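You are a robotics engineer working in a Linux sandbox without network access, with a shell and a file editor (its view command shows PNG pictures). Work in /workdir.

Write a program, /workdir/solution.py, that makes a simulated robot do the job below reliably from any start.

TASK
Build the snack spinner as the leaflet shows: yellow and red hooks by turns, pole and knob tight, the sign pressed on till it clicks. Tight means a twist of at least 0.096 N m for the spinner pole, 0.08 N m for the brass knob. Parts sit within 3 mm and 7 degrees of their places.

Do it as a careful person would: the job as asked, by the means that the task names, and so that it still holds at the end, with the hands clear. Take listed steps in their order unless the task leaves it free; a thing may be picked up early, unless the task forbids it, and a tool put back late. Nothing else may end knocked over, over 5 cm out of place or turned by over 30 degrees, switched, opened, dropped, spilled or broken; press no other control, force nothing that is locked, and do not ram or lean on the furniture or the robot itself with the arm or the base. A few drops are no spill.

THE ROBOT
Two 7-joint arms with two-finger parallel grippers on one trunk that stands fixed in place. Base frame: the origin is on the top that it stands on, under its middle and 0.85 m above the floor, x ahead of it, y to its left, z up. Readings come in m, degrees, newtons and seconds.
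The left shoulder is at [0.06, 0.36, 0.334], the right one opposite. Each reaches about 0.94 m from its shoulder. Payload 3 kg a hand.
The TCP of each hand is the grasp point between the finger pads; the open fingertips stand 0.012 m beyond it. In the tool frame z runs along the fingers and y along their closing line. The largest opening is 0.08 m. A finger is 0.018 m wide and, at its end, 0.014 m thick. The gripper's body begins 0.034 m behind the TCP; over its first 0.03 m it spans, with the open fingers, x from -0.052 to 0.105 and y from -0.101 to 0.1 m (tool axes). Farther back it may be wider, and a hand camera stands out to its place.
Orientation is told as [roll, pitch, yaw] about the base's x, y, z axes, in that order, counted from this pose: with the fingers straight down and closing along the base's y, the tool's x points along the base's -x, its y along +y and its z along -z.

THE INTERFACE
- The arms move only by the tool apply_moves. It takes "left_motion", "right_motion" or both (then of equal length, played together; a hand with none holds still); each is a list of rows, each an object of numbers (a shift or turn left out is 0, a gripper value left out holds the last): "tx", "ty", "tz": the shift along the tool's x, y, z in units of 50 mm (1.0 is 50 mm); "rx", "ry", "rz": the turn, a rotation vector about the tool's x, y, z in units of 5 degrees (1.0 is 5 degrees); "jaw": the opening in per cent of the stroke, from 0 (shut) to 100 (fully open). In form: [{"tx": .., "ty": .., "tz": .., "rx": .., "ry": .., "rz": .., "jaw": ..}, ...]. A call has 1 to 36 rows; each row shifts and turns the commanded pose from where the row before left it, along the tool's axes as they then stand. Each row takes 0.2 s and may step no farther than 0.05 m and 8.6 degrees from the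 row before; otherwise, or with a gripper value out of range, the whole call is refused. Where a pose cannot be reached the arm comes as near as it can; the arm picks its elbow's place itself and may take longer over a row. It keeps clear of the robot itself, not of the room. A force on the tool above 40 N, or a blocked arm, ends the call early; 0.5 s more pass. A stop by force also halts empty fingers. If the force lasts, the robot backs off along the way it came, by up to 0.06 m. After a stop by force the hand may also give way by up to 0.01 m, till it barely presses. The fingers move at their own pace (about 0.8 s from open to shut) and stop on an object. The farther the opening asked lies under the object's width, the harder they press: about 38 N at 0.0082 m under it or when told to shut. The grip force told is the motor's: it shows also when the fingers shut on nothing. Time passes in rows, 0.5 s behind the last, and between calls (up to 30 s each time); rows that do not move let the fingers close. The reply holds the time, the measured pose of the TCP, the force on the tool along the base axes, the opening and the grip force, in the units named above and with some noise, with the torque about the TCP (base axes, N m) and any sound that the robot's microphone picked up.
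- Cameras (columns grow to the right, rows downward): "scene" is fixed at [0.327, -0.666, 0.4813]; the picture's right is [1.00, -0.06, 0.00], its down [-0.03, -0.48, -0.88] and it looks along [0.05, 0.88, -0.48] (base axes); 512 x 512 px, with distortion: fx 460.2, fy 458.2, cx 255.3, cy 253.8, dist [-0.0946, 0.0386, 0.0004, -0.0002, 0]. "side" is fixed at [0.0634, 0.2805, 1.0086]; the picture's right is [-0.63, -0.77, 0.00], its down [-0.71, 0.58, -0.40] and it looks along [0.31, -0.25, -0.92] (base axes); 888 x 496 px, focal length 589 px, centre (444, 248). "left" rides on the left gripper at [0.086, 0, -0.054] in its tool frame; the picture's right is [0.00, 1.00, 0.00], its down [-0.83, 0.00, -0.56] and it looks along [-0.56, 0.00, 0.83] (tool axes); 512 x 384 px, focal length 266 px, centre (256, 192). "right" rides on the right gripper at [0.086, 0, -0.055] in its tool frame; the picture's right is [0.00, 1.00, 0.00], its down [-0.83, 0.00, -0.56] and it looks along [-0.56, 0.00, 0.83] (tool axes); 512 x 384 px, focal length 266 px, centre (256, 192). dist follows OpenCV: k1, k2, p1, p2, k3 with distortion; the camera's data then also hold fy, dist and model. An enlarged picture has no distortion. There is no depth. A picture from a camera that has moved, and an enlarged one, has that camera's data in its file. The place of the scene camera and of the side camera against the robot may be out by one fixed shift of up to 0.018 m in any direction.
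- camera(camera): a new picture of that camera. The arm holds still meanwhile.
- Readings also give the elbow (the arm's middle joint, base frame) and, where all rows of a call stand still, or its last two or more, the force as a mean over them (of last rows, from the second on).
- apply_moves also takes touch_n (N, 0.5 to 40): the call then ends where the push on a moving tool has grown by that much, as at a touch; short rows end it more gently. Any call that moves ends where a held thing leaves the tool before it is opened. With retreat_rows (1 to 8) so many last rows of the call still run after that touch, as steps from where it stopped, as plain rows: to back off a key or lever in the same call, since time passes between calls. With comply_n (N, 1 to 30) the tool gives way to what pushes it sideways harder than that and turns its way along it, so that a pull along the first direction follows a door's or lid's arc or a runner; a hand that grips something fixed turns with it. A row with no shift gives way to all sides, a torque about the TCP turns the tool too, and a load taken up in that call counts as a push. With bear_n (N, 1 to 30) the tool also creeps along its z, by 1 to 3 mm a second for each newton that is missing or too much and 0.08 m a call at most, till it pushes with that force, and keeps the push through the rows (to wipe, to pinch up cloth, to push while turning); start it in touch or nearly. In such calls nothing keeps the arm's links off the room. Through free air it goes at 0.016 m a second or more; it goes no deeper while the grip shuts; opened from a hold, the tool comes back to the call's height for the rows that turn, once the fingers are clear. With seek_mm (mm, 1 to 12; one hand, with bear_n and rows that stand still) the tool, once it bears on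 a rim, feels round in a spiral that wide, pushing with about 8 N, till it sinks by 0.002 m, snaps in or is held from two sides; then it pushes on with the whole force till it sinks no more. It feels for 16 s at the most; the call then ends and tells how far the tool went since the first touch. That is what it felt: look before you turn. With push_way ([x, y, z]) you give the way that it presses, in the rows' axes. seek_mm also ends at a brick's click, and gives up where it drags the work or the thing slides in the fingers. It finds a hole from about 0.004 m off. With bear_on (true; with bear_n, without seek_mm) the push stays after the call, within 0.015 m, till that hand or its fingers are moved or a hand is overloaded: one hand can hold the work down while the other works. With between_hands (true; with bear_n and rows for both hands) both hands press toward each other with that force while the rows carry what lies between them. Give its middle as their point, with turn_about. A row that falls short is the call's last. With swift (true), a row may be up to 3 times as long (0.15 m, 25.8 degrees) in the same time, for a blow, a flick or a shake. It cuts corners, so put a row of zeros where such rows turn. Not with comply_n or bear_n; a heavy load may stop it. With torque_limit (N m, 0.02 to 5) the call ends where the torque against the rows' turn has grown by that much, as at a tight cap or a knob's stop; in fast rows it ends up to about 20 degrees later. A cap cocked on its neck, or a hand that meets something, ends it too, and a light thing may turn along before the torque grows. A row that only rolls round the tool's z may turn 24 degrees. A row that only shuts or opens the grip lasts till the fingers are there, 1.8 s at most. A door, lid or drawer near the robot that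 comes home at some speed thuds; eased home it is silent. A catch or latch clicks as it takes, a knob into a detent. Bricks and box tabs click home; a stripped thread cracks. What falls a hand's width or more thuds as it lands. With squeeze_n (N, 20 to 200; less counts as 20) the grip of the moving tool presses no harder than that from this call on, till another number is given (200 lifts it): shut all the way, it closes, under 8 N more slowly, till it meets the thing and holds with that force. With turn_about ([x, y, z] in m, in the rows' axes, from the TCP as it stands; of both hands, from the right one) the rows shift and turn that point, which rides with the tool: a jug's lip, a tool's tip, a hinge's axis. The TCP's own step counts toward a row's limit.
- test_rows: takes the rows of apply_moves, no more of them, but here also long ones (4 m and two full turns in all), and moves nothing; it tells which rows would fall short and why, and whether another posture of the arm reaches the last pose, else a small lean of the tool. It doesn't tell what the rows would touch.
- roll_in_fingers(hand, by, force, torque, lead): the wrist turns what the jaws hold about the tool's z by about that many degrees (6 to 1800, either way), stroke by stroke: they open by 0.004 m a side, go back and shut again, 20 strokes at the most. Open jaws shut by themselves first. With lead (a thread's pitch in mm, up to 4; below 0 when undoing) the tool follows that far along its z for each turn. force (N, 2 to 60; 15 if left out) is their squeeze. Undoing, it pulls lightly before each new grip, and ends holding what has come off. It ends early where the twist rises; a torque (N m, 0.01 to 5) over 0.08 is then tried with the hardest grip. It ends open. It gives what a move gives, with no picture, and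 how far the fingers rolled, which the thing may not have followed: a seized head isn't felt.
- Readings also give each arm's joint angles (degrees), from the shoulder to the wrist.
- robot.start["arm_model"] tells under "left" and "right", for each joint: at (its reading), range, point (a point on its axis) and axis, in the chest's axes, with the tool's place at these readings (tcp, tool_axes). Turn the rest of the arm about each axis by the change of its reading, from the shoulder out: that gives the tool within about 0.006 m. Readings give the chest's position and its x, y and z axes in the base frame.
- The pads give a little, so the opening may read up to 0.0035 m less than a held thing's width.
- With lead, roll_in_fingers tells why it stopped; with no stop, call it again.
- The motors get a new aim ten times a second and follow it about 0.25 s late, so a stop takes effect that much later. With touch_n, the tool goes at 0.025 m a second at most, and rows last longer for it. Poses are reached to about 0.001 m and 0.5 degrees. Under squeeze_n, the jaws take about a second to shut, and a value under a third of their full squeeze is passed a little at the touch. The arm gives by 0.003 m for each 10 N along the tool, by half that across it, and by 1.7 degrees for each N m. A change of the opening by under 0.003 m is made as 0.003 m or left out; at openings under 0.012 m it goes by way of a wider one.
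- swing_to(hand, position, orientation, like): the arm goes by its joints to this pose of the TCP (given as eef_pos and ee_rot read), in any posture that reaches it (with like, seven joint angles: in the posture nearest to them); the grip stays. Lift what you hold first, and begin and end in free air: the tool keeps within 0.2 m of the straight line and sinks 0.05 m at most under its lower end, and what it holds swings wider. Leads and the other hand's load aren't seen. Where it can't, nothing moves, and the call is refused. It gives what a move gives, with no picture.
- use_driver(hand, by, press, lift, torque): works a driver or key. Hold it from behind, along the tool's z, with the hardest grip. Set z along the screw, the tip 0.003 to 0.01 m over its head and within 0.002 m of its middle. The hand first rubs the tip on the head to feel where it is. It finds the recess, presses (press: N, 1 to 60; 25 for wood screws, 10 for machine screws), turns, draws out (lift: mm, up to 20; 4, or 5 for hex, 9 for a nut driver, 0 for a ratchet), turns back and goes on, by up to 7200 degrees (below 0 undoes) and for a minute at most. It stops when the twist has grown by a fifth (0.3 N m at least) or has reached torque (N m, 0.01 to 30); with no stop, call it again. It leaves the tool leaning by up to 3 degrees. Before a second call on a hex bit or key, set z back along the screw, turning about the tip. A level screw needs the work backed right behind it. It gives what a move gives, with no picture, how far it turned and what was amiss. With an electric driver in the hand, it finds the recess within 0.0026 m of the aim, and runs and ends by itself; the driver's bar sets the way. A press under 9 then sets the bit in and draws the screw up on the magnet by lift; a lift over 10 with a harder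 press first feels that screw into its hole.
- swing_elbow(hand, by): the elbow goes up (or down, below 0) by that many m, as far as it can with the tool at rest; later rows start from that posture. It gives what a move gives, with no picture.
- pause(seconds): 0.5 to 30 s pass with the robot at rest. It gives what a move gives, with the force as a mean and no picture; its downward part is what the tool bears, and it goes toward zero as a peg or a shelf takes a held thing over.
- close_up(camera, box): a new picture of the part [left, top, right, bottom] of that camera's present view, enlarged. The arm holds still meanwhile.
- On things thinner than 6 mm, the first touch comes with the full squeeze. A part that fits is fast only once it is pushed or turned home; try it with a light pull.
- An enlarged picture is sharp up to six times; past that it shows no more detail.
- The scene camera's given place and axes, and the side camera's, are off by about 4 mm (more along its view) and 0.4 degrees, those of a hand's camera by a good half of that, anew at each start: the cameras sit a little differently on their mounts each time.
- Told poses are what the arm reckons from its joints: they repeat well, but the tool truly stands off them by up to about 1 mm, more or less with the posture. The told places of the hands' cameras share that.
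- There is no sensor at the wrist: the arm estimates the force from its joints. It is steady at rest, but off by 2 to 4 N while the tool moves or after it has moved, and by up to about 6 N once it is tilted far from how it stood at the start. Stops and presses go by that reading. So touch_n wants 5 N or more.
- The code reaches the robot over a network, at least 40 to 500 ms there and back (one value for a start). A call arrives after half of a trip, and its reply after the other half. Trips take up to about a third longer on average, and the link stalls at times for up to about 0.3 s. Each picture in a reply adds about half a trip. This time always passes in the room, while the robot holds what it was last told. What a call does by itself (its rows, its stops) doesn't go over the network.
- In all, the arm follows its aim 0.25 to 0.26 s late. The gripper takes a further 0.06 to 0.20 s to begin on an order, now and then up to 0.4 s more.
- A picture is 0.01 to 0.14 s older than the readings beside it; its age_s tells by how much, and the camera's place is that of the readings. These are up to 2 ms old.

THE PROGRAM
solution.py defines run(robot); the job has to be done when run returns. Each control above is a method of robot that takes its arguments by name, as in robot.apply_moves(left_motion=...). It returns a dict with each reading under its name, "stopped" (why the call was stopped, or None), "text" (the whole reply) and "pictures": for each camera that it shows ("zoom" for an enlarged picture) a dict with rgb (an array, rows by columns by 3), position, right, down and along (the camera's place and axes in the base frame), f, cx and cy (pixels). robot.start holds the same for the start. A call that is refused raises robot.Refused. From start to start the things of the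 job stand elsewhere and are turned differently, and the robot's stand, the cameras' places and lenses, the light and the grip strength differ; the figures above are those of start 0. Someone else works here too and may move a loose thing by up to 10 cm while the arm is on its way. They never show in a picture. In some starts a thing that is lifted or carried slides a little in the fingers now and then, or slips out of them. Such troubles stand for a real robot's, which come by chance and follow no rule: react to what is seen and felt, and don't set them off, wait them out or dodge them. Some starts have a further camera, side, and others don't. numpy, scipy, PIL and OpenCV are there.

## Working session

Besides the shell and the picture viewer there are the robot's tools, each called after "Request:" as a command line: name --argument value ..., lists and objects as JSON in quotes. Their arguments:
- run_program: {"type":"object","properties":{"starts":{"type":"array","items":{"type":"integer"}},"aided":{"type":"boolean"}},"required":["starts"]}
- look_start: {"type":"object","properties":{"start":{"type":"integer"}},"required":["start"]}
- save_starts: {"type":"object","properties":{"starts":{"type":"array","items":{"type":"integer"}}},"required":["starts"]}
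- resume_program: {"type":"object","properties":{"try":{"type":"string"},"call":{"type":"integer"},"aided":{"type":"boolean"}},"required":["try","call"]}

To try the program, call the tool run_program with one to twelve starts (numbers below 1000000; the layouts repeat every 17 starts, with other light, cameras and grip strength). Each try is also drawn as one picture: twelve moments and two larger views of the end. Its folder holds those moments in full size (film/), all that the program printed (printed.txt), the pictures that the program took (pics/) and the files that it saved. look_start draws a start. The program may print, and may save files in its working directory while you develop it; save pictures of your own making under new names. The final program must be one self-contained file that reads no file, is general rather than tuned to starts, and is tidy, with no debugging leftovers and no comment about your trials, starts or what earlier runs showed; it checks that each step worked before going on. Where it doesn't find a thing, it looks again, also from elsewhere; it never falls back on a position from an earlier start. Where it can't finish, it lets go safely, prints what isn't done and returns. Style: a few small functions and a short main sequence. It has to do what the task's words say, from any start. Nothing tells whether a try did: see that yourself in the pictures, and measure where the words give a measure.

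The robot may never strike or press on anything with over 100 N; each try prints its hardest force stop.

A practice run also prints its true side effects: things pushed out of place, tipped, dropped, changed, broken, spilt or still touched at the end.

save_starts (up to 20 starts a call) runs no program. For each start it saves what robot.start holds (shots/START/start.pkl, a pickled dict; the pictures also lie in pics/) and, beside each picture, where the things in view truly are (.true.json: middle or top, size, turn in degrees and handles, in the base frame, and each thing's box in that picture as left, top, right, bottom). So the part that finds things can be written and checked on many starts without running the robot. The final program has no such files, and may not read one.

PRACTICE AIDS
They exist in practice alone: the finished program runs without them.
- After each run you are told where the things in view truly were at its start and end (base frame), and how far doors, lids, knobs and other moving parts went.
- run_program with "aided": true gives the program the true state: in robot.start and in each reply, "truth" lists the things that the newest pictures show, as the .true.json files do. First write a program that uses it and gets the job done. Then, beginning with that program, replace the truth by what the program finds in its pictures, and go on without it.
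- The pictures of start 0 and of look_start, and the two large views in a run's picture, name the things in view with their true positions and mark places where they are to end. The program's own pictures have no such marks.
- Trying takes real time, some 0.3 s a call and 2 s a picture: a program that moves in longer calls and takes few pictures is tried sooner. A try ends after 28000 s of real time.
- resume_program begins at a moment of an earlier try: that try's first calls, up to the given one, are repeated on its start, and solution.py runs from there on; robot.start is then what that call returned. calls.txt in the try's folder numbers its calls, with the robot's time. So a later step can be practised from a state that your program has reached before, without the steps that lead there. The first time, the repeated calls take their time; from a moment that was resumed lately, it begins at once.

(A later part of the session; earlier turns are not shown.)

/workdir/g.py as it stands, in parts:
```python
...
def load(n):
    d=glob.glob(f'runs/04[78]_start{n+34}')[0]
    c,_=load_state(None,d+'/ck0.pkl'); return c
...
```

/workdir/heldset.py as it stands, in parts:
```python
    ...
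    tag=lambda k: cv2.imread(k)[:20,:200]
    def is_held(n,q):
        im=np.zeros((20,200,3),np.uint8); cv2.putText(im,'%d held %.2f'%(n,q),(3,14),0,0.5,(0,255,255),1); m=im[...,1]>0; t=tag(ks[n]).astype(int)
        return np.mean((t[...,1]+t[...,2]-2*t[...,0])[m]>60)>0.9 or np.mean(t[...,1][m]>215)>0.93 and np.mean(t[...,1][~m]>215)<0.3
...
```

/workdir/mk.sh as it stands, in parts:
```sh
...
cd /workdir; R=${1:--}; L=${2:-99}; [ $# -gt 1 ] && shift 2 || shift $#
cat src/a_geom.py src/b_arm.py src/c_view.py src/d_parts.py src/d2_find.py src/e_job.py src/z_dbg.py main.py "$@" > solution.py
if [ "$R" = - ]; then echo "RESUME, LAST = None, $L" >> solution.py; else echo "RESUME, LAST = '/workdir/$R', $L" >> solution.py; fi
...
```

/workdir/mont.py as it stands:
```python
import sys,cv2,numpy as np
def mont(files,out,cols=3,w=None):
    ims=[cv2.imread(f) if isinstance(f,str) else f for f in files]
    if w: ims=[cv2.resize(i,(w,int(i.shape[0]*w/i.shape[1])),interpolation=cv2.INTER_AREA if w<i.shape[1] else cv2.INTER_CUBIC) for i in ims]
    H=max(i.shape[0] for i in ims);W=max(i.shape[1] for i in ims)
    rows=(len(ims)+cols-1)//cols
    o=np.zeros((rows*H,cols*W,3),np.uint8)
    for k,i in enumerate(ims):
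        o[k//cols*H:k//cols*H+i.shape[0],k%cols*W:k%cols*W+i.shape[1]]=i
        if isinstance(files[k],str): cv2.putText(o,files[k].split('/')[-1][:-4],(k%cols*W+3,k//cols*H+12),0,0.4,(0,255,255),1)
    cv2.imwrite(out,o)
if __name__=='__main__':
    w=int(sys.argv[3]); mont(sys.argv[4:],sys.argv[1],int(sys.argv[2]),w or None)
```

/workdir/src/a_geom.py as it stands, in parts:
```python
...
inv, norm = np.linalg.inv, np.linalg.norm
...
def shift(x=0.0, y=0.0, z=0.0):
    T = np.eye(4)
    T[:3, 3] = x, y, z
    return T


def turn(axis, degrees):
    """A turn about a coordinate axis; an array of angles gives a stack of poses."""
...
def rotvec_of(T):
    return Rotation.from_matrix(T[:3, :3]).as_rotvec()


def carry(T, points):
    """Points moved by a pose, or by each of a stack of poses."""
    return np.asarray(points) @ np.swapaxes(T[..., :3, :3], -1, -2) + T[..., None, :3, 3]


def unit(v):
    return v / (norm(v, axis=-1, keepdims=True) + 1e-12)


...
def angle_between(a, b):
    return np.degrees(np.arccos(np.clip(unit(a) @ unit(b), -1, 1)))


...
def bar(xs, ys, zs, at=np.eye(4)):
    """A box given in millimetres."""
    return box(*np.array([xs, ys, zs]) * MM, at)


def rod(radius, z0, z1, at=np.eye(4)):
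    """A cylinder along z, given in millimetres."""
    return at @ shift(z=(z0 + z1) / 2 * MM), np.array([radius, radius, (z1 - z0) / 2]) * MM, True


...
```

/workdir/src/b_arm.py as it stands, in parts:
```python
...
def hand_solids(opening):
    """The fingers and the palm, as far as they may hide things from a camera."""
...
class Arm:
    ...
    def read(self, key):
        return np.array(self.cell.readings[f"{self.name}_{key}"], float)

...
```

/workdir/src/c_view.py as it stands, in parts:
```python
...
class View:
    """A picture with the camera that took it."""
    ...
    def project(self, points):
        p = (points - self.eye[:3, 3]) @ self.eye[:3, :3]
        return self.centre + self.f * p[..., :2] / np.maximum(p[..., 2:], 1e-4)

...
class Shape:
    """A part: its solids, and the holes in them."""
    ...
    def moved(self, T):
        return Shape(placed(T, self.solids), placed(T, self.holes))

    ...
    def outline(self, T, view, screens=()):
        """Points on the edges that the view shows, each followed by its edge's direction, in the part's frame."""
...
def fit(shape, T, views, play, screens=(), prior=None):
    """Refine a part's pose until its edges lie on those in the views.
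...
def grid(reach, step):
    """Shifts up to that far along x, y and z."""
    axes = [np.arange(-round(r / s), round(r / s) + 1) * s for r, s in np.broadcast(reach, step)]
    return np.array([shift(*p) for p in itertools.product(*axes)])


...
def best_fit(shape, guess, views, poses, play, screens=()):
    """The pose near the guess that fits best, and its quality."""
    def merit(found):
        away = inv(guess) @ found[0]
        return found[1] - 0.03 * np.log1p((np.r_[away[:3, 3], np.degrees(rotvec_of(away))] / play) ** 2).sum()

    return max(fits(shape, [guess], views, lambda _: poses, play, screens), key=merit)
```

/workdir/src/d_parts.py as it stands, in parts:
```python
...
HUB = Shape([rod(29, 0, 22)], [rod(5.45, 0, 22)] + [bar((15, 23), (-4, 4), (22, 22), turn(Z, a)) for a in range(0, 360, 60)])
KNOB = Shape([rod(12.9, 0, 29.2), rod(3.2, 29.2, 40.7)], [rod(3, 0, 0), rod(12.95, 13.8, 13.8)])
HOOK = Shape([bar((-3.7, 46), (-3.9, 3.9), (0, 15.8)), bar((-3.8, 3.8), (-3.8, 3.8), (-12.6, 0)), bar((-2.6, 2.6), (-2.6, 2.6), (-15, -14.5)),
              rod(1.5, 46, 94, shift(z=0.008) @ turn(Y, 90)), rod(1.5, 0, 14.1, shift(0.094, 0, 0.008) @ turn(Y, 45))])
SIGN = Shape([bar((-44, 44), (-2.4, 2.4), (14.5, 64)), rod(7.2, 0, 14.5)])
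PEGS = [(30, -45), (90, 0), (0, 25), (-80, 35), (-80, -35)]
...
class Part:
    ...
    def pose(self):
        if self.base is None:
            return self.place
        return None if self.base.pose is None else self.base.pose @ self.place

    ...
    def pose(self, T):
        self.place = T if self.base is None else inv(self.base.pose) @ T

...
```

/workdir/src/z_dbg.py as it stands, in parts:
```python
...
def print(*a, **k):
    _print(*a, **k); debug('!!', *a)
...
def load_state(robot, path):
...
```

```bash
cd /workdir && cat > hfit.py <<'EOF'
exec(open('off.py').read())
from multiprocessing import Pool
E=pickle.load(open('held.pkl','rb'))
c,_=load_state(None,'runs/053_start56/ck0.pkl')
P={p.name:p for p in c.parts}
def views(e): return [View(p,e['eye'],hand_solids(P[e['name']].width)) for p in e['pics']]
def nominal(e):
    part=P[e['name']]; D=pose(e['D'][:3]/1000,np.radians(e['D'][3:])) if e['k']==0 else np.eye(4)
    return max((inv(h) for h,_ in part.holds),key=lambda g:fit(part.shape.moved(g),D,views(e),(0.001,0.0003,0.003,0.5,2,1))[1])
if __name__=='__main__' and len(sys.argv)>1 and sys.argv[1]=='prep':
    with Pool(8) as p: N=p.map(nominal,[e for e in E if e['k']==0])
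    it=iter(N)
    for e in E:
        if e['k']==0: g=next(it)
        e['grip']=g
    pickle.dump(E,open('held.pkl','wb'))
def meas(e,shape):
    shape=shape.moved(e['grip'])
    pitches = np.arange(-12, 12, np.degrees(0.0006 / shape.radius))
    slides = (grid((0.007, 0, 0.009), 0.001)[:, None] @ turn(Y, pitches)).reshape(-1, 4, 4)
    T,q=best_fit(shape,np.eye(4),views(e),slides,(0.001, 0.0003, 0.003, 0.5, 2, 1))
    o=e['grip'][:3,3]; d=(carry(T,[o])[0]-o)*1000; s=unit(o-e['eye'][:3,3])
    return np.r_[q,d@s,d@np.cross((0,1,0),s),d[1],np.degrees(rotvec_of(T)[1]),(e['grip'][:3,:3].T@d)[0]],T
def job(a): return meas(E[a[0]],a[1])
def trial(name,shape,show=False,every=1):
    I=[i for i,e in enumerate(E) if name in e['name']][::every]
    with Pool(8) as p: R=p.map(job,[(i,shape) for i in I])
    A=np.array([r for r,_ in R])
    if show:
        for i,a in zip(I,A): print(i,E[i]['run'],E[i]['arm'],E[i]['k'],round(angle_between(E[i]['grip'][:3,2],np.array([0,0,-1.]))),a.round(2))
    print('median',np.median(A,0).round(2),'mad',(1.5*np.median(abs(A-np.median(A,0)),0)).round(2),'sd',A.std(0).round(2),flush=True)
    return I,[T for _,T in R]
def big(i,shape,T,j=1,k=2):
    v=views(E[i])[j]; s=shape.moved(E[i]['grip']); im=cv2.resize(v.rgb[:,:,::-1],None,fx=k,fy=k,interpolation=cv2.INTER_CUBIC)
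    for u in v.project(carry(T,s.outline(T,v)[::2,:3])): cv2.circle(im,tuple(int(((x+.5)*k-.5)*16) for x in u),16,(255,0,255),-1,cv2.LINE_AA,4)
    return im
EOF
nproc; python3 hfit.py prep; cat > q2.py <<'EOF'
exec(open('hfit.py').read())
print('q along across y pitch  x_in_part')
I,T=trial('knob',KNOB,True)
cv2.imwrite('/tmp/m.png',cv2.resize(np.vstack([np.hstack([big(I[k],KNOB,T[k],0) for k in ks]) for ks in ((0,3,5),(9,13,15))]),None,fx=0.6,fy=0.6,interpolation=cv2.INTER_AREA))
EOF
python3 q2.py
```

```text
2
q along across y pitch  x_in_part
6 049_start51 right 0 90 [0.59 1.66 0.56 0.11 0.53 1.52]
7 049_start51 right 1 90 [ 0.3  -0.32  0.57  0.12 -0.93  0.22]
34 049_start52 left 0 75 [ 0.62  2.11  0.79  0.37 -0.08  2.21]
35 049_start52 left 1 75 [0.61 2.   0.75 0.44 0.28 2.09]
52 049_start53 right 0 60 [ 0.58  1.93  1.8  -0.13  0.25  2.36]
53 049_start53 right 1 60 [ 0.57  1.76  1.79 -0.14  0.25  2.2 ]
62 049_start54 right 0 60 [ 0.56  1.73  0.14 -0.43 -0.94  1.7 ]
63 049_start54 right 1 60 [ 0.54  2.04  0.12 -0.4  -1.12  1.99]
90 053_start56 left 0 75 [ 0.57  0.52 -0.5  -0.44 -0.24  0.3 ]
91 053_start56 left 1 75 [ 0.56  0.98 -0.45 -0.27 -0.07  0.11]
112 053_start57 left 0 90 [ 0.59  1.77  0.9   0.19 -0.93  1.84]
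113 053_start57 left 1 90 [ 0.33 -0.66  0.56  0.16  1.67 -0.01]
134 053_start58 right 0 75 [ 0.61  0.95 -0.11  0.08  0.08  0.75]
135 053_start58 right 1 75 [ 0.56  1.28 -0.11 -0.05 -0.38  1.02]
158 053_start59 right 0 75 [ 0.6   1.37  0.1  -0.2   0.86  1.19]
159 053_start59 right 1 75 [0.53 1.53 0.01 0.18 0.93 1.28]
184 053_start61 left 0 90 [ 0.59  0.55 -0.41 -0.27 -0.79  0.03]
185 053_start61 left 1 90 [ 0.37 -0.6  -0.94 -0.17  1.38 -1.11]
206 053_start62 right 0 75 [ 0.6  -0.09  0.12  0.08 -0.25 -0.09]
207 053_start62 right 1 75 [ 0.58  0.34  0.12  0.1  -0.21 -0.21]
median [ 0.58  1.32  0.12  0.01 -0.07  1.1 ] mad [0.03 0.96 0.68 0.26 0.72 1.41] sd [0.09 0.89 0.68 0.25 0.76 0.99]
```

View /tmp/m.png

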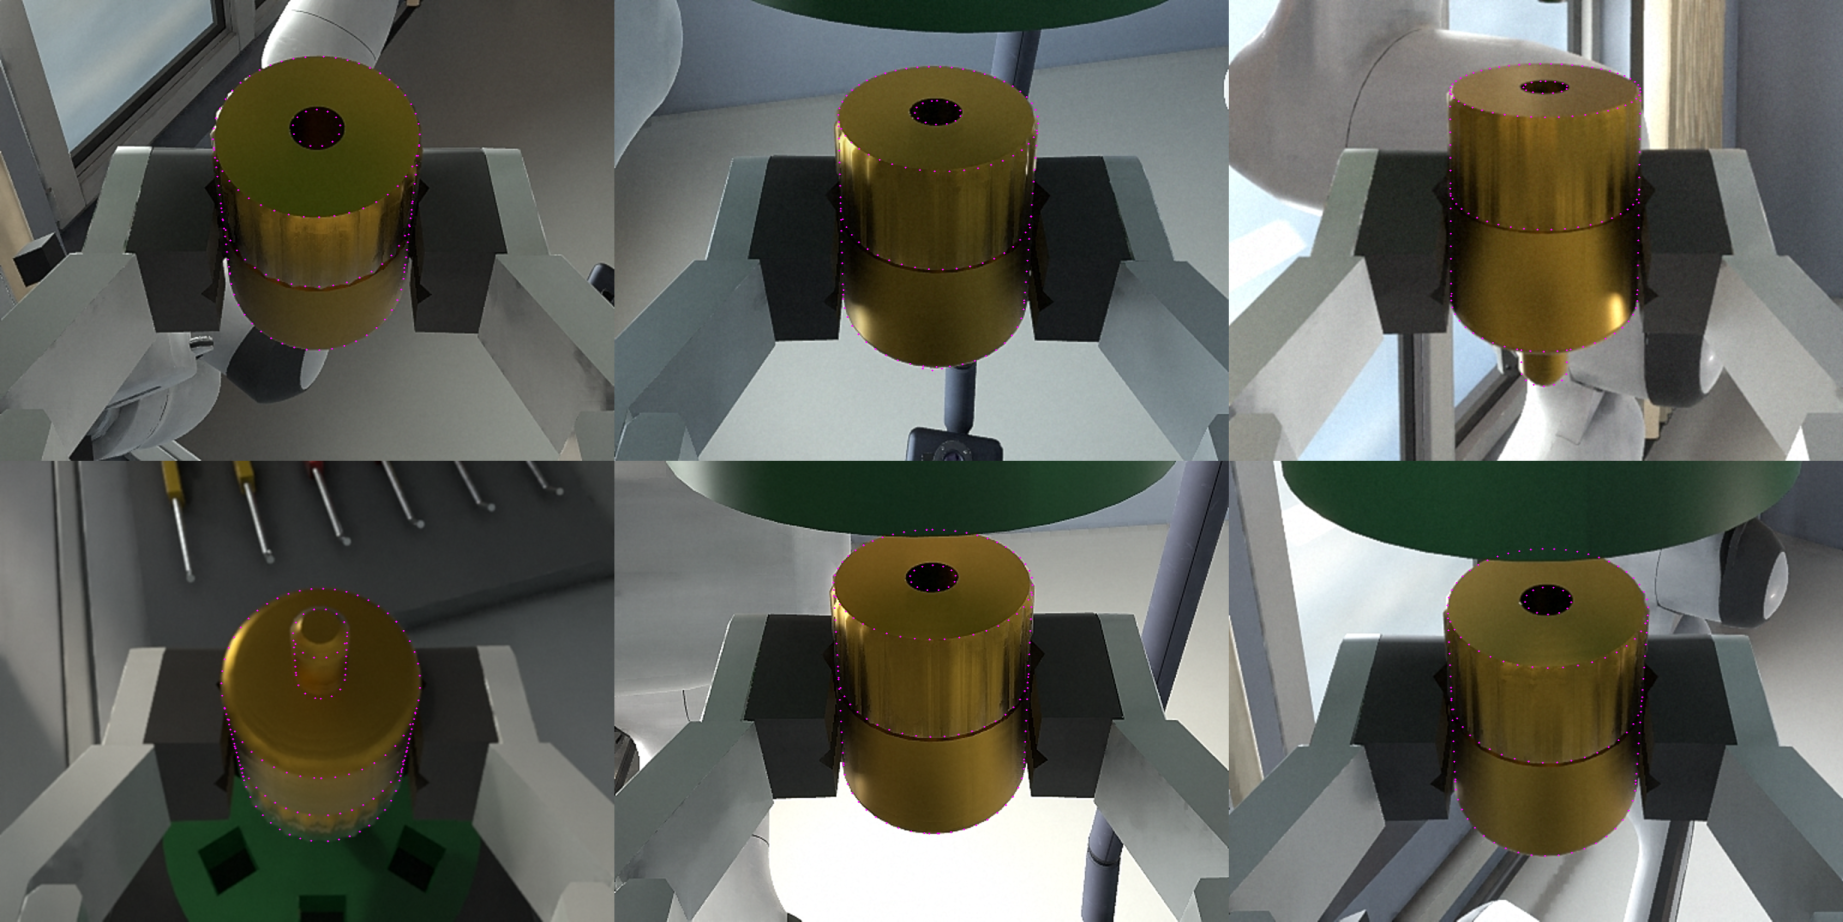

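```bash
cd /workdir && sed -i 's/Pool(8)/Pool(2)/' hfit.py && cat > q2.py <<'EOF'
exec(open('hfit.py').read())
print('q along across y pitch  x_in_part')
for r,h,g in ((12.6,29.2,13.8),(12.6,28.7,13.6),(12.7,29,13.6),(12.5,28.7,13.6)):
    print(r,h,g,end=' '); trial('knob',Shape([rod(r, 0, h), rod(3.2, h, 40.7)], [rod(3, 0, 0), rod(r+.05, g, g)]))
for t,r in ((2.4,7.2),(3,7.2),(3,7.5),(2.85,7.5)):
    print(t,r,end=' '); I,T=trial('sign',S:=Shape([bar((-44, 44), (-t, t), (14.5, 64)), rod(r, 0, 14.5)]),(t,r)==(3,7.5))
    if (t,r)==(3,7.5): cv2.imwrite('/tmp/m.png',cv2.resize(np.vstack([np.hstack([big(I[k],S,np.eye(4),j) for k in (2,6,10)]) for j in (0,1)]),None,fx=0.6,fy=0.6,interpolation=cv2.INTER_AREA))
EOF
python3 q2.py
```

```text
q along across y pitch  x_in_part
12.6 29.2 13.8 median [ 0.6  -0.05  0.11 -0.08  0.16  0.45] mad [0.04 1.21 0.54 0.3  0.7  0.77] sd [0.11 0.87 0.71 0.19 0.7  0.71]
12.6 28.7 13.6 median [ 0.59 -0.48  0.11 -0.07  0.02  0.25] mad [0.03 0.82 0.65 0.3  0.75 0.43] sd [0.1  0.74 0.68 0.21 0.63 0.69]
12.7 29 13.6 median [ 0.58  0.11  0.13 -0.01  0.2   0.48] mad [0.03 0.9  0.7  0.25 0.58 0.6 ] sd [0.09 0.72 0.71 0.23 0.72 0.66]
12.5 28.7 13.6 median [ 0.6  -0.84  0.1  -0.12  0.12  0.06] mad [0.04 0.72 0.6  0.25 0.46 0.64] sd [0.11 0.81 0.69 0.21 0.55 0.77]
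2.4 7.2 median [ 0.21 -0.16 -0.28  0.07 -0.03  0.09] mad [0.17 0.62 1.07 0.22 1.15 1.31] sd [0.13 0.65 1.22 0.2  1.   1.19]
3 7.2 median [0.21 0.27 0.34 0.06 0.17 0.1 ] mad [0.19 0.44 0.58 0.14 0.57 0.53] sd [0.22 0.82 0.66 0.23 0.57 0.5 ]
3 7.5 104 053_start56 right 0 0 [ 0.15  2.64  2.12  0.06 -0.42 -0.01]
105 053_start56 right 1 0 [ 0.09  0.7   1.72  0.06  0.61 -0.91]
126 053_start57 right 0 0 [ 0.26  0.11 -0.09  0.03 -0.29  0.14]
127 053_start57 right 1 0 [ 0.54 -0.24 -0.55 -0.17  0.15  0.29]
148 053_start58 right 0 0 [ 0.15 -0.04 -0.06  0.07 -0.08  0.02]
149 053_start58 right 1 0 [ 0.14 -0.11 -1.21  0.16 -0.86  0.88]
172 053_start59 right 0 15 [ 0.6  -0.19  0.67 -0.03  1.   -0.58]
173 053_start59 right 1 15 [0.57 1.34 0.51 0.09 0.33 0.69]
198 053_start61 right 0 0 [ 0.53 -0.19  0.31  0.04  0.43 -0.36]
199 053_start61 right 1 0 [ 0.54  0.17  0.26  0.11  0.22 -0.09]
220 053_start62 right 0 0 [ 0.17  0.46 -0.04  0.03 -0.47  0.32]
221 053_start62 right 1 0 [ 0.08 -0.06 -0.11  0.05 -0.02  0.05]
median [0.22 0.04 0.11 0.05 0.06 0.03] mad [0.19 0.33 0.46 0.04 0.54 0.41] sd [0.2  0.81 0.87 0.08 0.49 0.48]
2.85 7.5 median [ 0.24 -0.03 -0.    0.02 -0.02 -0.02] mad [0.19 0.47 0.73 0.04 0.94 0.47] sd [0.2  2.36 2.5  0.08 3.81 3.25]
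```

View /tmp/m.png

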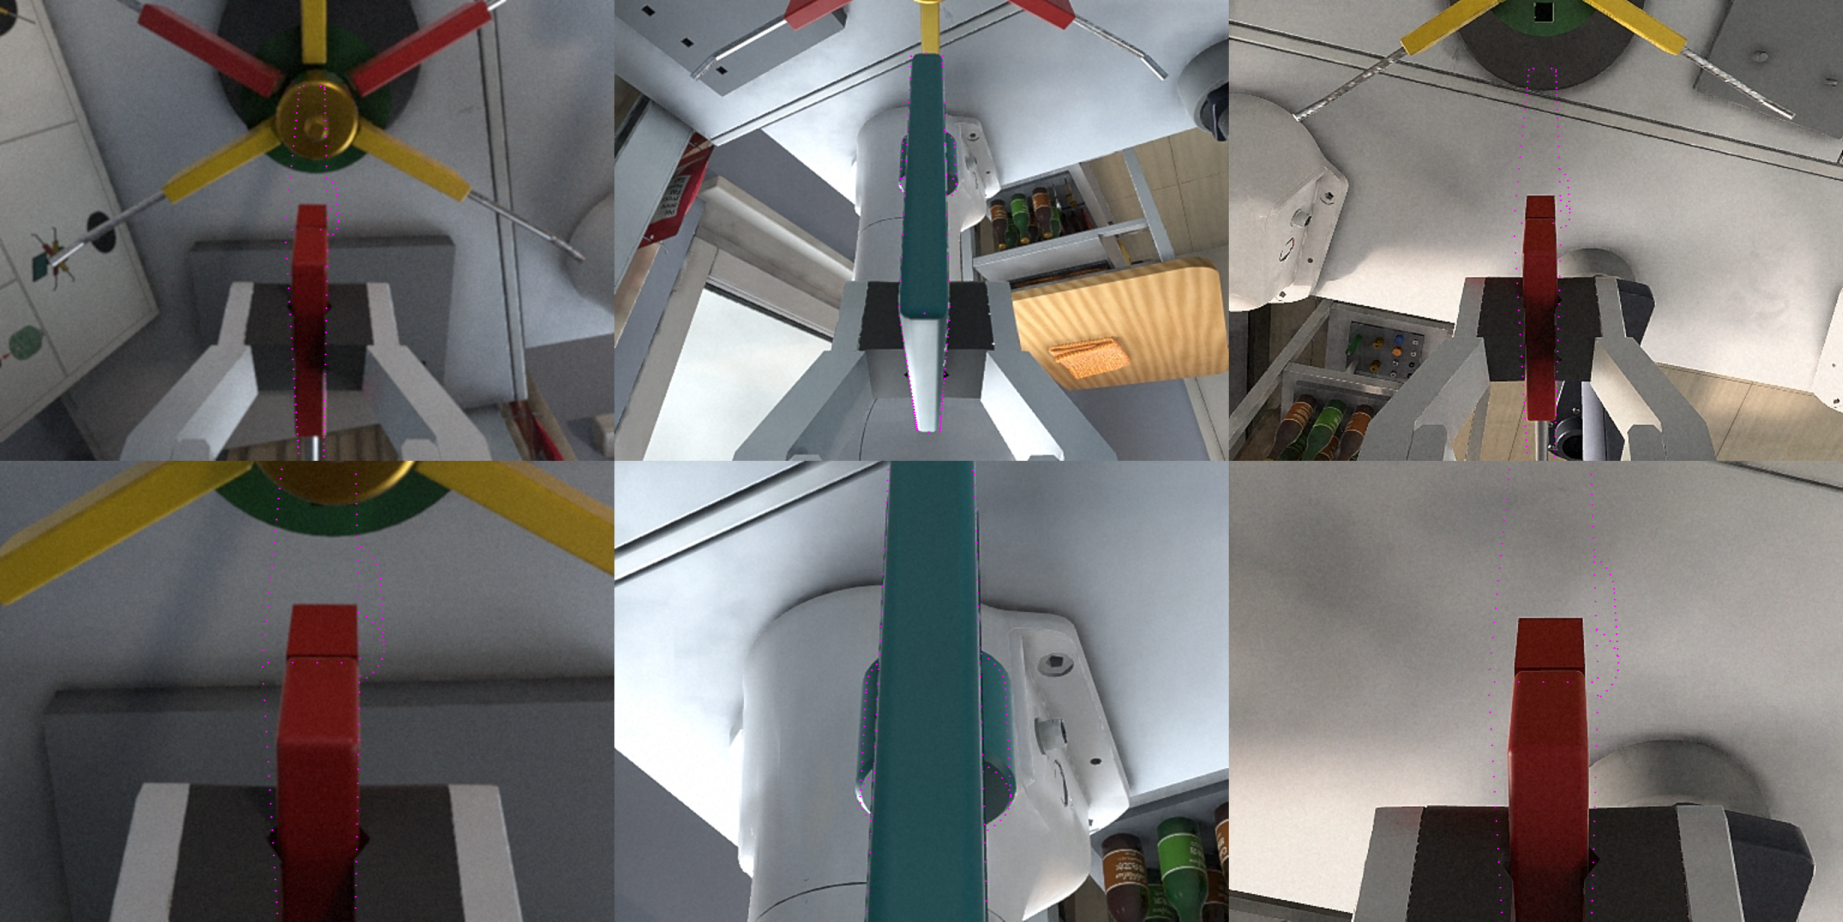

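```bash
cd /workdir && python3 - <<'EOF'
s=open('heldset.py').read()
a=s.index("    def is_held"); b=s.index("    n=0;k=0")
s=s[:a]+'''    def tmpl(t):
        im=np.zeros((20,200,3),np.uint8); cv2.putText(im,t,(3,14),0,0.5,(0,255,255),1); return im[...,1]>0
    def is_held(n,q):
        t=tag(ks[n]).astype(float)@[0.114,0.587,0.299]; m=tmpl('%d held %.2f'%(n,q))
        return np.mean(abs(t[m]-226)<22)>0.985 and np.mean(abs(t[~m][:]-226)<22)<0.9
'''+s[b:]
open('heldset.py','w').write(s)
EOF
python3 heldset.py 049 053 | cut -c1-22 | tr '\n' ' '; python3 hfit.py prep; cat > q2.py <<'EOF'
exec(open('hfit.py').read())
print('q along across y pitch  x_in_part')
for t,r in ((3,7.2),(3,7.5),(2.85,7.5)):
    print(t,r,end=' '); I,T=trial('sign',S:=Shape([bar((-44, 44), (-t, t), (14.5, 64)), rod(r, 0, 14.5)]),(t,r)==(3,7.5))
I,T=trial('hook',HOOK,False)
for s in ('053_start58','053_start61','053_start62'): trial_=[print(i,e['run'],e['arm'],e['k'],e['D'],end=' | ') for i,e in enumerate(E) if e['run']==s and 'hook' in e['name'] and e['k']==0]; print()
EOF
python3 q2.py
```

```text
runs/049_start51 28 [  runs/049_start52 46 [  runs/049_start53 56 [  runs/049_start54 81 [  runs/053_start55 83 [  runs/053_start56 105 [ runs/053_start57 127 [ runs/053_start58 149 [ runs/053_start59 173 [ runs/053_start60 177 [ runs/053_start61 199 [ runs/053_start62 221 [ q along across y pitch  x_in_part
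3 7.2 median [ 0.55 -0.05  0.36  0.33  0.64 -0.17] mad [0.04 0.68 0.72 0.24 0.85 1.11] sd [0.04 0.67 0.65 0.24 0.72 0.82]
3 7.5 103 053_start56 right 0 15 [ 0.48  0.24  0.62 -0.16 -0.14 -0.44]
104 053_start56 right 1 15 [ 0.53 -0.45  0.94 -0.12  1.26 -1.04]
125 053_start57 right 0 0 [ 0.54 -0.24 -0.55 -0.17  0.15  0.29]
126 053_start57 right 1 0 [ 0.58  0.46 -0.27 -0.48  0.5   0.49]
147 053_start58 right 0 15 [ 0.58 -0.65  0.23  0.04  0.86 -0.51]
148 053_start58 right 1 15 [ 0.59  1.18 -0.19  0.09 -0.72  0.71]
171 053_start59 right 0 15 [ 0.6  -0.19  0.67 -0.03  1.   -0.58]
172 053_start59 right 1 15 [ 0.63  0.29  0.59  0.    0.41 -0.17]
197 053_start61 right 0 0 [ 0.53 -0.19  0.31  0.04  0.43 -0.36]
198 053_start61 right 1 0 [ 0.54  0.17  0.26  0.11  0.22 -0.09]
219 053_start62 right 0 0 [ 0.59  1.62 -0.98  0.27 -0.04  1.77]
220 053_start62 right 1 0 [ 0.56  0.7  -1.02  0.17 -0.63  1.23]
median [ 0.57  0.2   0.25  0.02  0.32 -0.13] mad [0.04 0.62 0.64 0.17 0.61 0.65] sd [0.04 0.64 0.62 0.19 0.58 0.78]
2.85 7.5 median [ 0.55 -0.38  0.33 -0.    0.66 -0.45] mad [0.04 0.24 0.61 0.12 0.62 0.64] sd [0.04 0.54 0.65 0.18 0.61 0.75]
median [ 0.62  0.14 -0.13 -0.13  1.1   0.33] mad [0.06 1.3  0.6  0.14 1.51 0.92] sd [0.07 1.91 0.71 0.21 1.59 1.27]
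135 053_start58 left 0 [-0.56  0.09  0.68 -0.1  -0.2  -0.  ] | 137 053_start58 left 0 [-1.25  0.07  0.49 -0.   -0.1  -0.1 ] | 139 053_start58 left 0 [-1.57  0.04  1.7   0.   -0.2   0.3 ] | 141 053_start58 left 0 [-0.14  0.2   0.09 -0.3  -0.1   0.6 ] | 143 053_start58 left 0 [-0.93 -0.09 -0.03  0.1  -0.   -0.  ] | 145 053_start58 left 0 [-0.4   0.06 -0.4   0.   -0.4   0.1 ] | 
185 053_start61 left 0 [-3.34 -0.28  0.67  0.1   0.    0.2 ] | 187 053_start61 left 0 [-1.04 -0.15  1.18 -0.2  -0.8   0.  ] | 189 053_start61 right 0 [-0.34 -0.13  0.03  0.   -0.8  -0.3 ] | 191 053_start61 left 0 [-3.09 -0.03  1.87 -0.    2.1   0.2 ] | 193 053_start61 left 0 [-0.97 -0.21  0.8   0.2   1.5   0.1 ] | 195 053_start61 left 0 [-1.97 -0.01  1.1   0.1   1.5  -0.1 ] | 
207 053_start62 left 0 [-0.21  0.06 -1.07 -0.1   1.    0.  ] | 209 053_start62 left 0 [-0.29  0.43 -0.36 -0.3   0.4   0.8 ] | 211 053_start62 right 0 [-0.13 -0.13  0.1   0.2   1.9   0.2 ] | 213 053_start62 left 0 [-1.25  0.43  0.79 -0.3  -0.2   0.5 ] | 215 053_start62 left 0 [-0.7  -0.09 -0.2   0.1   0.7  -0.3 ] | 217 053_start62 left 0 [-0.42  0.14  1.04 -0.1  -0.6  -0.5 ] | 
```

```bash
cd /workdir && cat > q2.py <<'EOF'
exec(open('hfit.py').read())
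ims=[]
for i in (139,185,191,213):
    r,T=meas(E[i],HOOK); print(i,r.round(2)); ims.append(np.vstack([big(i,HOOK,T,j,2)[:,256:768] for j in (0,1)]))
cv2.imwrite('/tmp/m.png',cv2.resize(np.hstack(ims),None,fx=0.9,fy=0.9,interpolation=cv2.INTER_AREA))
EOF
python3 q2.py
```

```text
139 [ 0.67  1.34 -0.05 -0.19 -0.1   0.69]
185 [ 0.49  0.77 -1.04 -0.29  0.42 -1.08]
191 [ 0.62  1.19 -0.39 -0.1  -0.12  0.93]
213 [ 0.65  1.12 -0.11 -0.23 -0.1   0.64]
```

View /tmp/m.png

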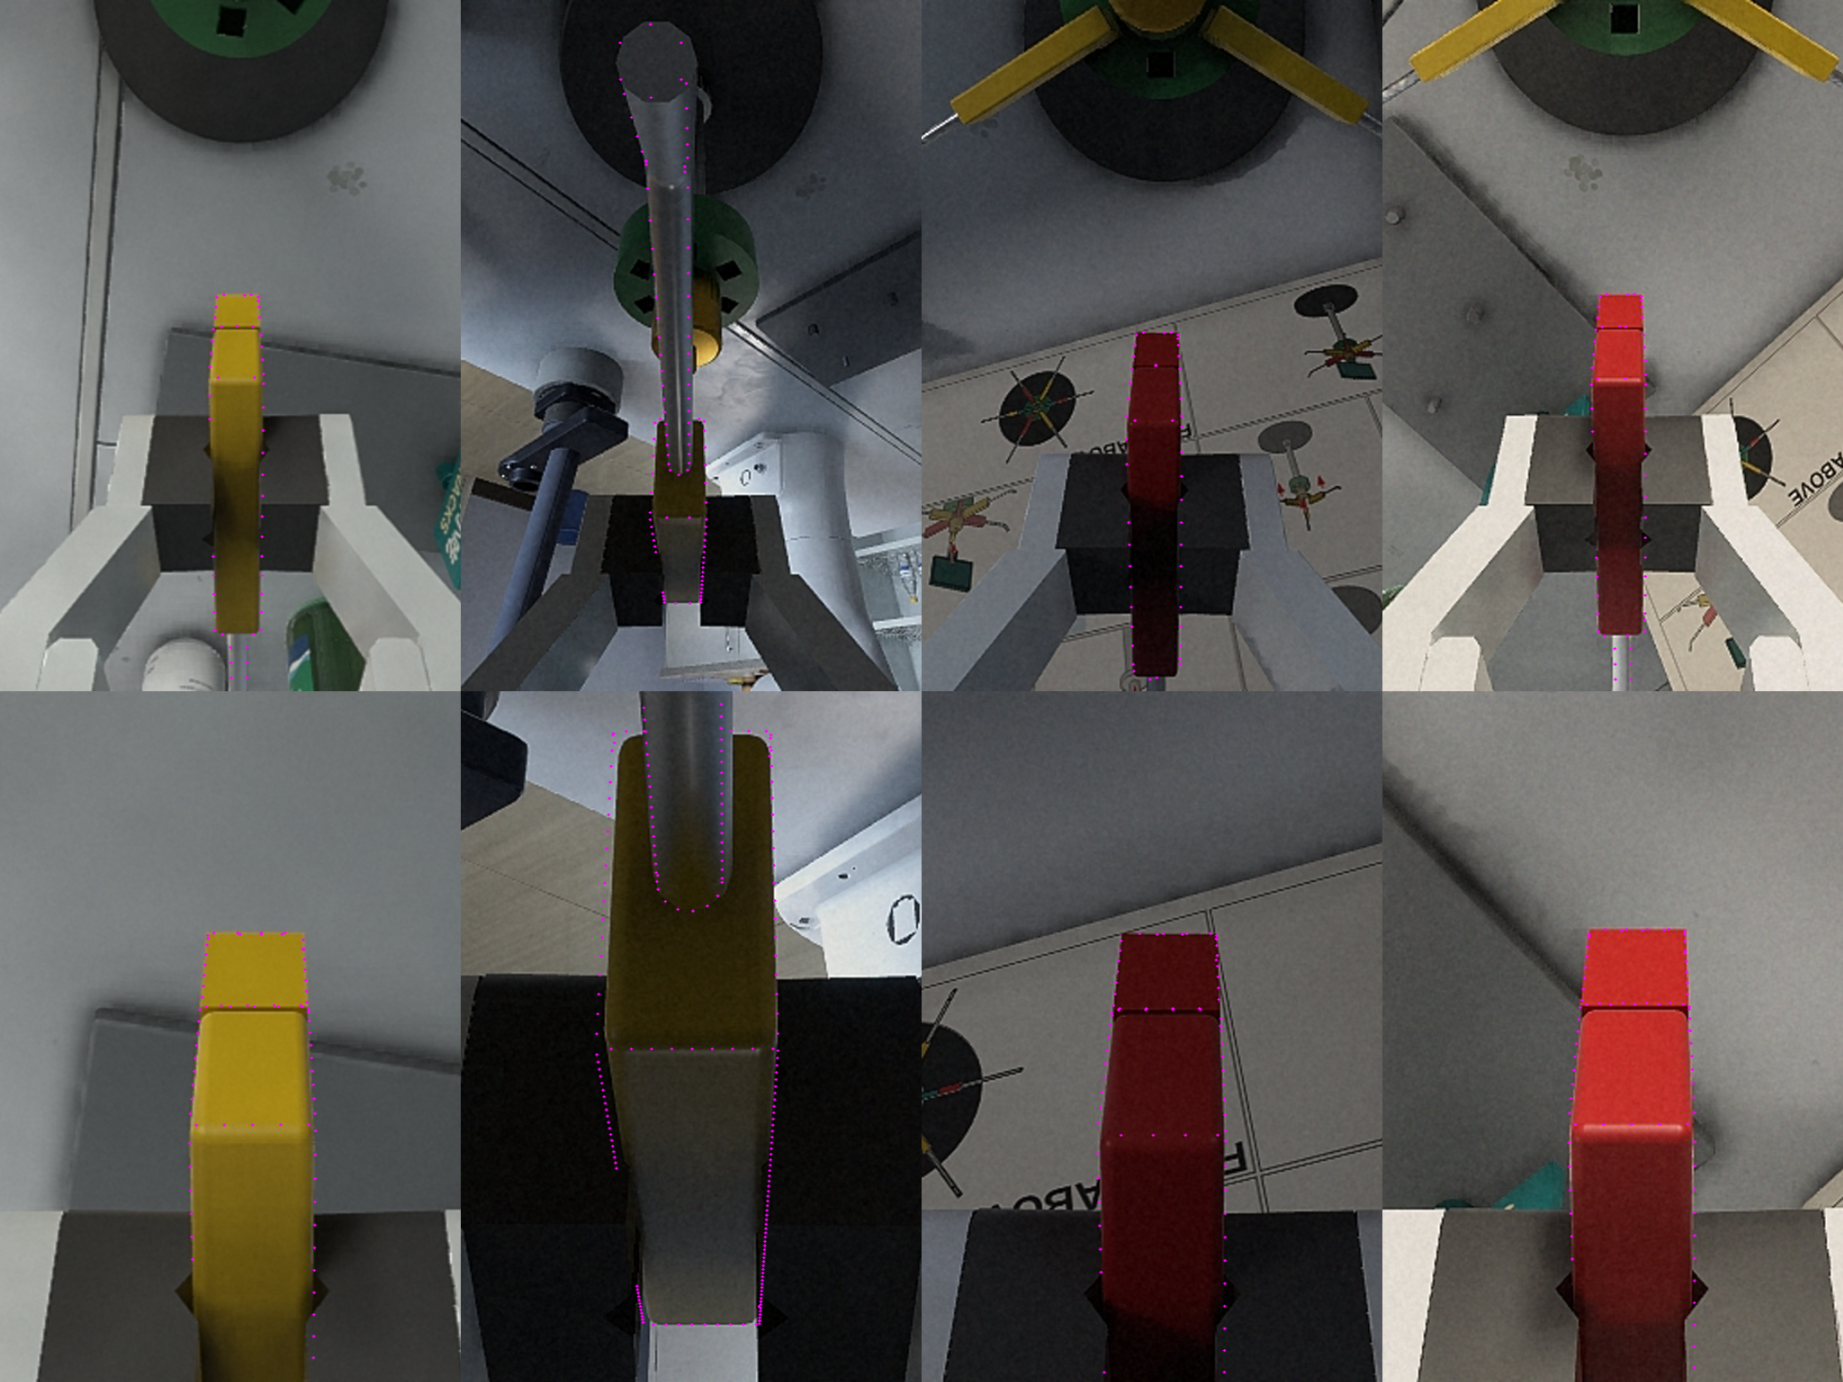

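```bash
cd /workdir && sed -i 's/def meas(e,shape):/def meas(e,shape,play=(0.001, 0.0003, 0.003, 0.5, 2, 1)):/; s/slides,(0.001, 0.0003, 0.003, 0.5, 2, 1))/slides,play)/; s/def job(a): return meas(E\[a\[0\]\],a\[1\])/def job(a): return meas(E[a[0]],*a[1:])/; s/def trial(name,shape,show=False,every=1):/def trial(name,shape,show=False,every=1,play=(0.001, 0.0003, 0.003, 0.5, 2, 1),run=""):/; s/if name in e\[.name.\]\]\[::every\]/if name in e["name"] and run in e["run"]][::every]/; s/\[(i,shape) for i in I\]/[(i,shape,play) for i in I]/' hfit.py && cat > q2.py <<'EOF'
exec(open('hfit.py').read())
def hook(w=3.9,pw=3.8,x0=-3.7,x1=46,top=15.8,peg=-12.6,r=1.5):
    return Shape([bar((x0, x1), (-w, w), (0, top)), bar((-pw, pw), (-pw, pw), (peg, 0)), bar((-2.6, 2.6), (-2.6, 2.6), (-15, -14.5)),
              rod(r, 46, 94, shift(z=0.008) @ turn(Y, 90)), rod(r, 0, 14.1, shift(0.094, 0, 0.008) @ turn(Y, 45))])
print('q along across y pitch  x_in_part')
for kw in ({},dict(w=3.75,pw=3.75,r=1.6),dict(w=3.65,pw=3.7,r=1.6),dict(w=3.75,pw=3.75,r=1.6,x0=-3.5,top=15.6)):
  for play in ((0.001, 0.0003, 0.003, 0.5, 2, 1),(0.0002, 0.0003, 0.0003, 0.5, 0.6, 1)):
    print(kw,play[0],end=' '); trial('hook',hook(**kw),play=play,run='053',every=2)
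EOF
time python3 q2.py
```

```text
q along across y pitch  x_in_part
{} 0.001 median [ 0.61  0.57 -0.21 -0.16  0.27  0.64] mad [0.07 0.83 0.6  0.1  1.   0.56] sd [0.07 0.95 0.51 0.18 0.99 0.72]
{} 0.0002 median [ 0.53  0.03 -0.19 -0.12 -0.17  0.19] mad [0.08 0.17 0.44 0.15 0.49 0.3 ] sd [0.06 0.41 0.47 0.17 0.79 0.52]
{'w': 3.75, 'pw': 3.75, 'r': 1.6} 0.001 median [ 0.68  0.07 -0.22 -0.13  0.61  0.43] mad [0.06 0.74 0.62 0.11 1.1  0.39] sd [0.07 0.72 0.53 0.14 0.93 0.51]
{'w': 3.75, 'pw': 3.75, 'r': 1.6} 0.0002 median [ 0.62  0.   -0.16 -0.13 -0.15  0.12] mad [0.09 0.17 0.38 0.1  0.45 0.36] sd [0.07 0.26 0.41 0.13 0.73 0.39]
{'w': 3.65, 'pw': 3.7, 'r': 1.6} 0.001 median [ 0.69 -0.15 -0.22 -0.13  0.37  0.29] mad [0.04 0.38 0.59 0.1  1.03 0.39] sd [0.06 0.54 0.52 0.13 0.91 0.53]
{'w': 3.65, 'pw': 3.7, 'r': 1.6} 0.0002 median [ 0.65 -0.02 -0.14 -0.13 -0.11  0.16] mad [0.09 0.17 0.39 0.1  0.53 0.31] sd [0.08 0.18 0.38 0.12 0.49 0.31]
{'w': 3.75, 'pw': 3.75, 'r': 1.6, 'x0': -3.5, 'top': 15.6} 0.001 median [ 0.67 -0.06 -0.26 -0.13  0.55  0.33] mad [0.06 0.44 0.51 0.12 1.   0.39] sd [0.07 0.6  0.57 0.14 0.75 0.54]
{'w': 3.75, 'pw': 3.75, 'r': 1.6, 'x0': -3.5, 'top': 15.6} 0.0002 median [ 0.65  0.04 -0.06 -0.13 -0.14  0.11] mad [0.07 0.14 0.35 0.11 0.49 0.3 ] sd [0.09 0.29 0.36 0.14 0.46 0.44]
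real	2m27.122s
user	4m12.364s
sys	0m15.175s
```

```bash
cd /workdir && python3 - <<'EOF'
p='src/d_parts.py'; s=open(p).read()
s=s.replace("KNOB = Shape([rod(12.9, 0, 29.2), rod(3.2, 29.2, 40.7)], [rod(3, 0, 0), rod(12.95, 13.8, 13.8)])","KNOB = Shape([rod(12.6, 0, 28.8), rod(3.2, 28.8, 40.7)], [rod(3, 0, 0), rod(12.65, 13.6, 13.6)])")
s=s.replace("bar((-3.7, 46), (-3.9, 3.9), (0, 15.8)), bar((-3.8, 3.8), (-3.8, 3.8), (-12.6, 0))","bar((-3.6, 46), (-3.7, 3.7), (0, 15.7)), bar((-3.7, 3.7), (-3.7, 3.7), (-12.6, 0))").replace("rod(1.5, 46","rod(1.6, 46").replace("rod(1.5, 0, 14.1","rod(1.6, 0, 14.1")
s=s.replace("bar((-44, 44), (-2.4, 2.4), (14.5, 64)), rod(7.2, 0, 14.5)","bar((-44, 44), (-2.95, 2.95), (14.5, 64)), rod(7.5, 0, 14.5)")
open(p,'w').write(s)
EOF
cat > q2.py <<'EOF'
exec(open('hfit.py').read())
def j2(a):
    i,play,seed=a; e=dict(E[i]); r=np.random.default_rng(i); g=e['grip']
    if seed:
        down=-g[:3,2]; e['grip']=inv(pose(down*r.uniform(0.002,0.006)+np.array([r.normal(0,0.001),0,0]),(0,np.radians(r.uniform(-7,7)),0)))@g
    m,T=meas(e,P[e['name']].shape,play); D=inv(g)@T@e['grip']
    return np.r_[m[0],D[0,3]*1000,D[2,3]*1000,np.degrees(rotvec_of(D)[1])]
for name,ev in (('hook',4),('knob',1),('sign',1),('ring',2),('pole',2),('hub',2)):
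  I=[i for i,e in enumerate(E) if name in e['name'] and '053' in e['run']][::ev]
  for play in ((0.001, 0.0003, 0.003, 0.5, 2, 1),(0.0005, 0.0003, 0.001, 0.5, 1.2, 1)):
    for seed in (0,1):
        with Pool(2) as p: A=np.array(p.map(j2,[(i,play,seed) for i in I]))
        print(name,play[0],'slid' if seed else 'firm','qmin %.2f'%A[:,0].min(),'rms x z pitch',np.sqrt((A[:,1:]**2).mean(0)).round(2),'max',abs(A[:,1:]).max(0).round(1),flush=True)
EOF
time python3 q2.py
```

```text
hook 0.001 firm qmin 0.57 rms x z pitch [0.71 0.86 1.21] max [1.8 2.6 3.2]
hook 0.001 slid qmin 0.56 rms x z pitch [0.96 2.02 1.29] max [1.9 4.2 2.9]
hook 0.0005 firm qmin 0.52 rms x z pitch [0.47 0.57 0.99] max [1.2 1.2 2.6]
hook 0.0005 slid qmin 0.37 rms x z pitch [1.01 2.25 1.79] max [2.  4.4 4.2]
knob 0.001 firm qmin 0.28 rms x z pitch [0.95 1.13 0.77] max [2.5 1.9 1.8]
knob 0.001 slid qmin 0.25 rms x z pitch [1.49 2.3  1.87] max [4.6 5.9 4.6]
knob 0.0005 firm qmin 0.26 rms x z pitch [0.63 0.98 0.5 ] max [1.  2.1 1. ]
knob 0.0005 slid qmin 0.10 rms x z pitch [0.75 1.88 1.94] max [1.1 3.8 4.9]
sign 0.001 firm qmin 0.50 rms x z pitch [0.94 0.67 0.81] max [1.7 1.5 1.4]
sign 0.001 slid qmin 0.46 rms x z pitch [1.79 1.39 1.32] max [4.3 4.  2.8]
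sign 0.0005 firm qmin 0.49 rms x z pitch [0.62 0.45 0.63] max [1.2 1.  1.3]
sign 0.0005 slid qmin 0.30 rms x z pitch [3.72 3.68 3.84] max [6.1 6.3 6.3]
ring 0.001 firm qmin 0.56 rms x z pitch [0.76 1.85 0.7 ] max [1.3 5.  1.6]
ring 0.001 slid qmin 0.55 rms x z pitch [0.81 1.82 1.03] max [1.6 4.9 2.4]
ring 0.0005 firm qmin 0.55 rms x z pitch [0.74 1.74 0.49] max [1.4 4.7 1. ]
ring 0.0005 slid qmin 0.53 rms x z pitch [0.87 1.88 1.1 ] max [1.6 4.8 2.5]
pole 0.001 firm qmin 0.48 rms x z pitch [0.67 0.59 0.15] max [1.4 1.  0.3]
pole 0.001 slid qmin 0.41 rms x z pitch [0.83 1.28 0.59] max [1.4 2.7 1.2]
pole 0.0005 firm qmin 0.48 rms x z pitch [0.63 0.44 0.19] max [1.3 0.7 0.4]
pole 0.0005 slid qmin 0.41 rms x z pitch [0.95 1.89 0.68] max [1.9 3.1 1.3]
hub 0.001 firm qmin 0.55 rms x z pitch [0.5  0.57 0.18] max [0.8 0.9 0.3]
hub 0.001 slid qmin 0.55 rms x z pitch [0.5  0.57 0.18] max [0.8 0.9 0.3]
hub 0.0005 firm qmin 0.55 rms x z pitch [0.49 0.55 0.18] max [0.7 0.9 0.3]
hub 0.0005 slid qmin 0.55 rms x z pitch [0.49 0.55 0.16] max [0.8 0.8 0.2]
real	3m29.753s
user	6m26.422s
sys	0m15.548s
```

```bash
cd /workdir && grep -n -B7 -A6 "arm was blocked" runs/053_start58/log.txt | cut -c1-200; python3 mont.py /tmp/m.png 4 450 runs/053_start60/k04{4,5,6,7}.jpg runs/053_start60/k0{48,49,50,51}.jpg; sed -n '/checkpoint 0/,$p' runs/053_start55/log.txt | cut -c1-170 | tail -22
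```

```text
87-== checkpoint 4 call 538 t 685.5
88-slide [3.58 5.74 6.05 6.37]
89-== checkpoint 5 call 538 t 685.5
90-  look yellow hook [0.62 0.63 0.6 ] [261. 446.  23.   0.] [301. 452.  22.   0.] [420. 467.  22.   1.]
91-  look red hook [0.6  0.62 0.15 0.61] [380. 462.  21.   0.] [459. 472.  22.   1.] [340. 457.  22.   1.]
92-== checkpoint 6 call 551 t 700.4
93-hub [ 4.48  4.35  4.36  4.55  5.25 99.   99.   99.   99.   99.   99.    4.88] [0, 1, 2, 3, 4, 5] 0
94:!! yellow hook: the left arm was stopped on its way: stopped in row 8 (left hand): the arm was blocked (arm near the robot's body); the commanded pose is now the measured one
95-hub [ 4.39  4.29  4.33  4.5   5.22 99.   99.   99.   99.   99.   99.    4.73] [0, 1, 2, 3, 4, 5] 0
96-grip yellow hook left 4.39 tilt 15.0 [  62.   30.  -95.  167. -119.  -18.    7.] t 742.6
97-  locate yellow hook [0.67] [255.81 496.78  20.94] [ 0.13  1.5  -0.06] [-0.   0.1  0.2]
98-  locate yellow hook [0.7] [255.96 496.8   20.91] [ 0.05  0.15 -0.15] [-0.  -0.  -0.1]
99-  shut t=751 [258.6 478.5  37.6] F [-0.5 -1.4  0.1] w 6.8 g 35.0 | None | stops so far: 1
100-  at [ 37. -28.  -8. 146.   0.  77.  14.] [50.    0.   99.67] [50.    0.   69.67] t 760.8
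!! spinner pole: the left hand was stopped: stopped in row 9 (left hand): the held thing left the tool; the commanded pose is now the measured one
grip spinner pole right 0.62 tilt 0.0 [ -2.  18.  62. 121. -21.  52. -33.] t 317.6
  locate spinner pole [0.63] [361.7  113.55  23.38] [ 0.05 -2.46 -0.06] [ 0. -0.  0.]
  locate spinner pole [0.51] [361.71 113.62  23.14] [ 0.01  0.07 -0.24] [-0.   0.1  0. ]
  twists [0.08 0.12 0.13] []
!! spinner pole: the right hand was stopped: stopped in row 8 (right hand): the held thing left the tool; the commanded pose is now the measured one
grip spinner pole right 0.61 tilt 0.0 [ -2.  18.  62. 121. -21.  52. -33.] t 374.1
  locate spinner pole [0.62] [361.76 113.93  23.41] [ 0.11 -2.08 -0.03] [-0. -0.  0.]
  locate spinner pole [0.52] [361.79 114.01  23.17] [ 0.03  0.08 -0.24] [-0.   0.1  0. ]
  twists [0.15 0.2  0.09] []
!! spinner pole: the right hand was stopped: stopped in row 1 (right hand): the force on the tool passed its limit at 51 N (the readings are from after the stop); the com
grip spinner pole right 0.5 tilt 0.0 [ -2.  18.  62. 121. -21.  52. -33.] t 495.1
  locate spinner pole [0.58] [348.47 114.11  23.4 ] [-13.17  -1.9   -0.04] [ 0. -0. -0.]
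grip spinner pole right 0.42 tilt 0.0 [ -2.  16.  63. 123. -19.  51. -33.] t 497.9
  locate spinner pole [0.62] [348.12 114.33  23.39] [-0.36  0.22 -0.01] [-0.  -0.1  0. ]
  locate spinner pole [0.52] [348.1  114.48  23.16] [-0.02  0.15 -0.23] [0.  0.2 0. ]
  twists [0.28 0.31 0.24] []
!! spinner pole: the right hand was stopped: stopped in row 9 (right hand): the force on the tool passed its limit at 52 N (the readings are from after the stop); the com
grip spinner pole right 0.62 tilt 0.0 [ -2.  18.  62. 121. -21.  52. -33.] t 552.8
  locate spinner pole [0.11] [362.48 115.75  23.44] [ 0.83 -0.27 -0.  ] [ 0.  0. -0.]
!! spinner pole: the spinner pole is not where it was
!! FAILED gave up at the spinner pole
```

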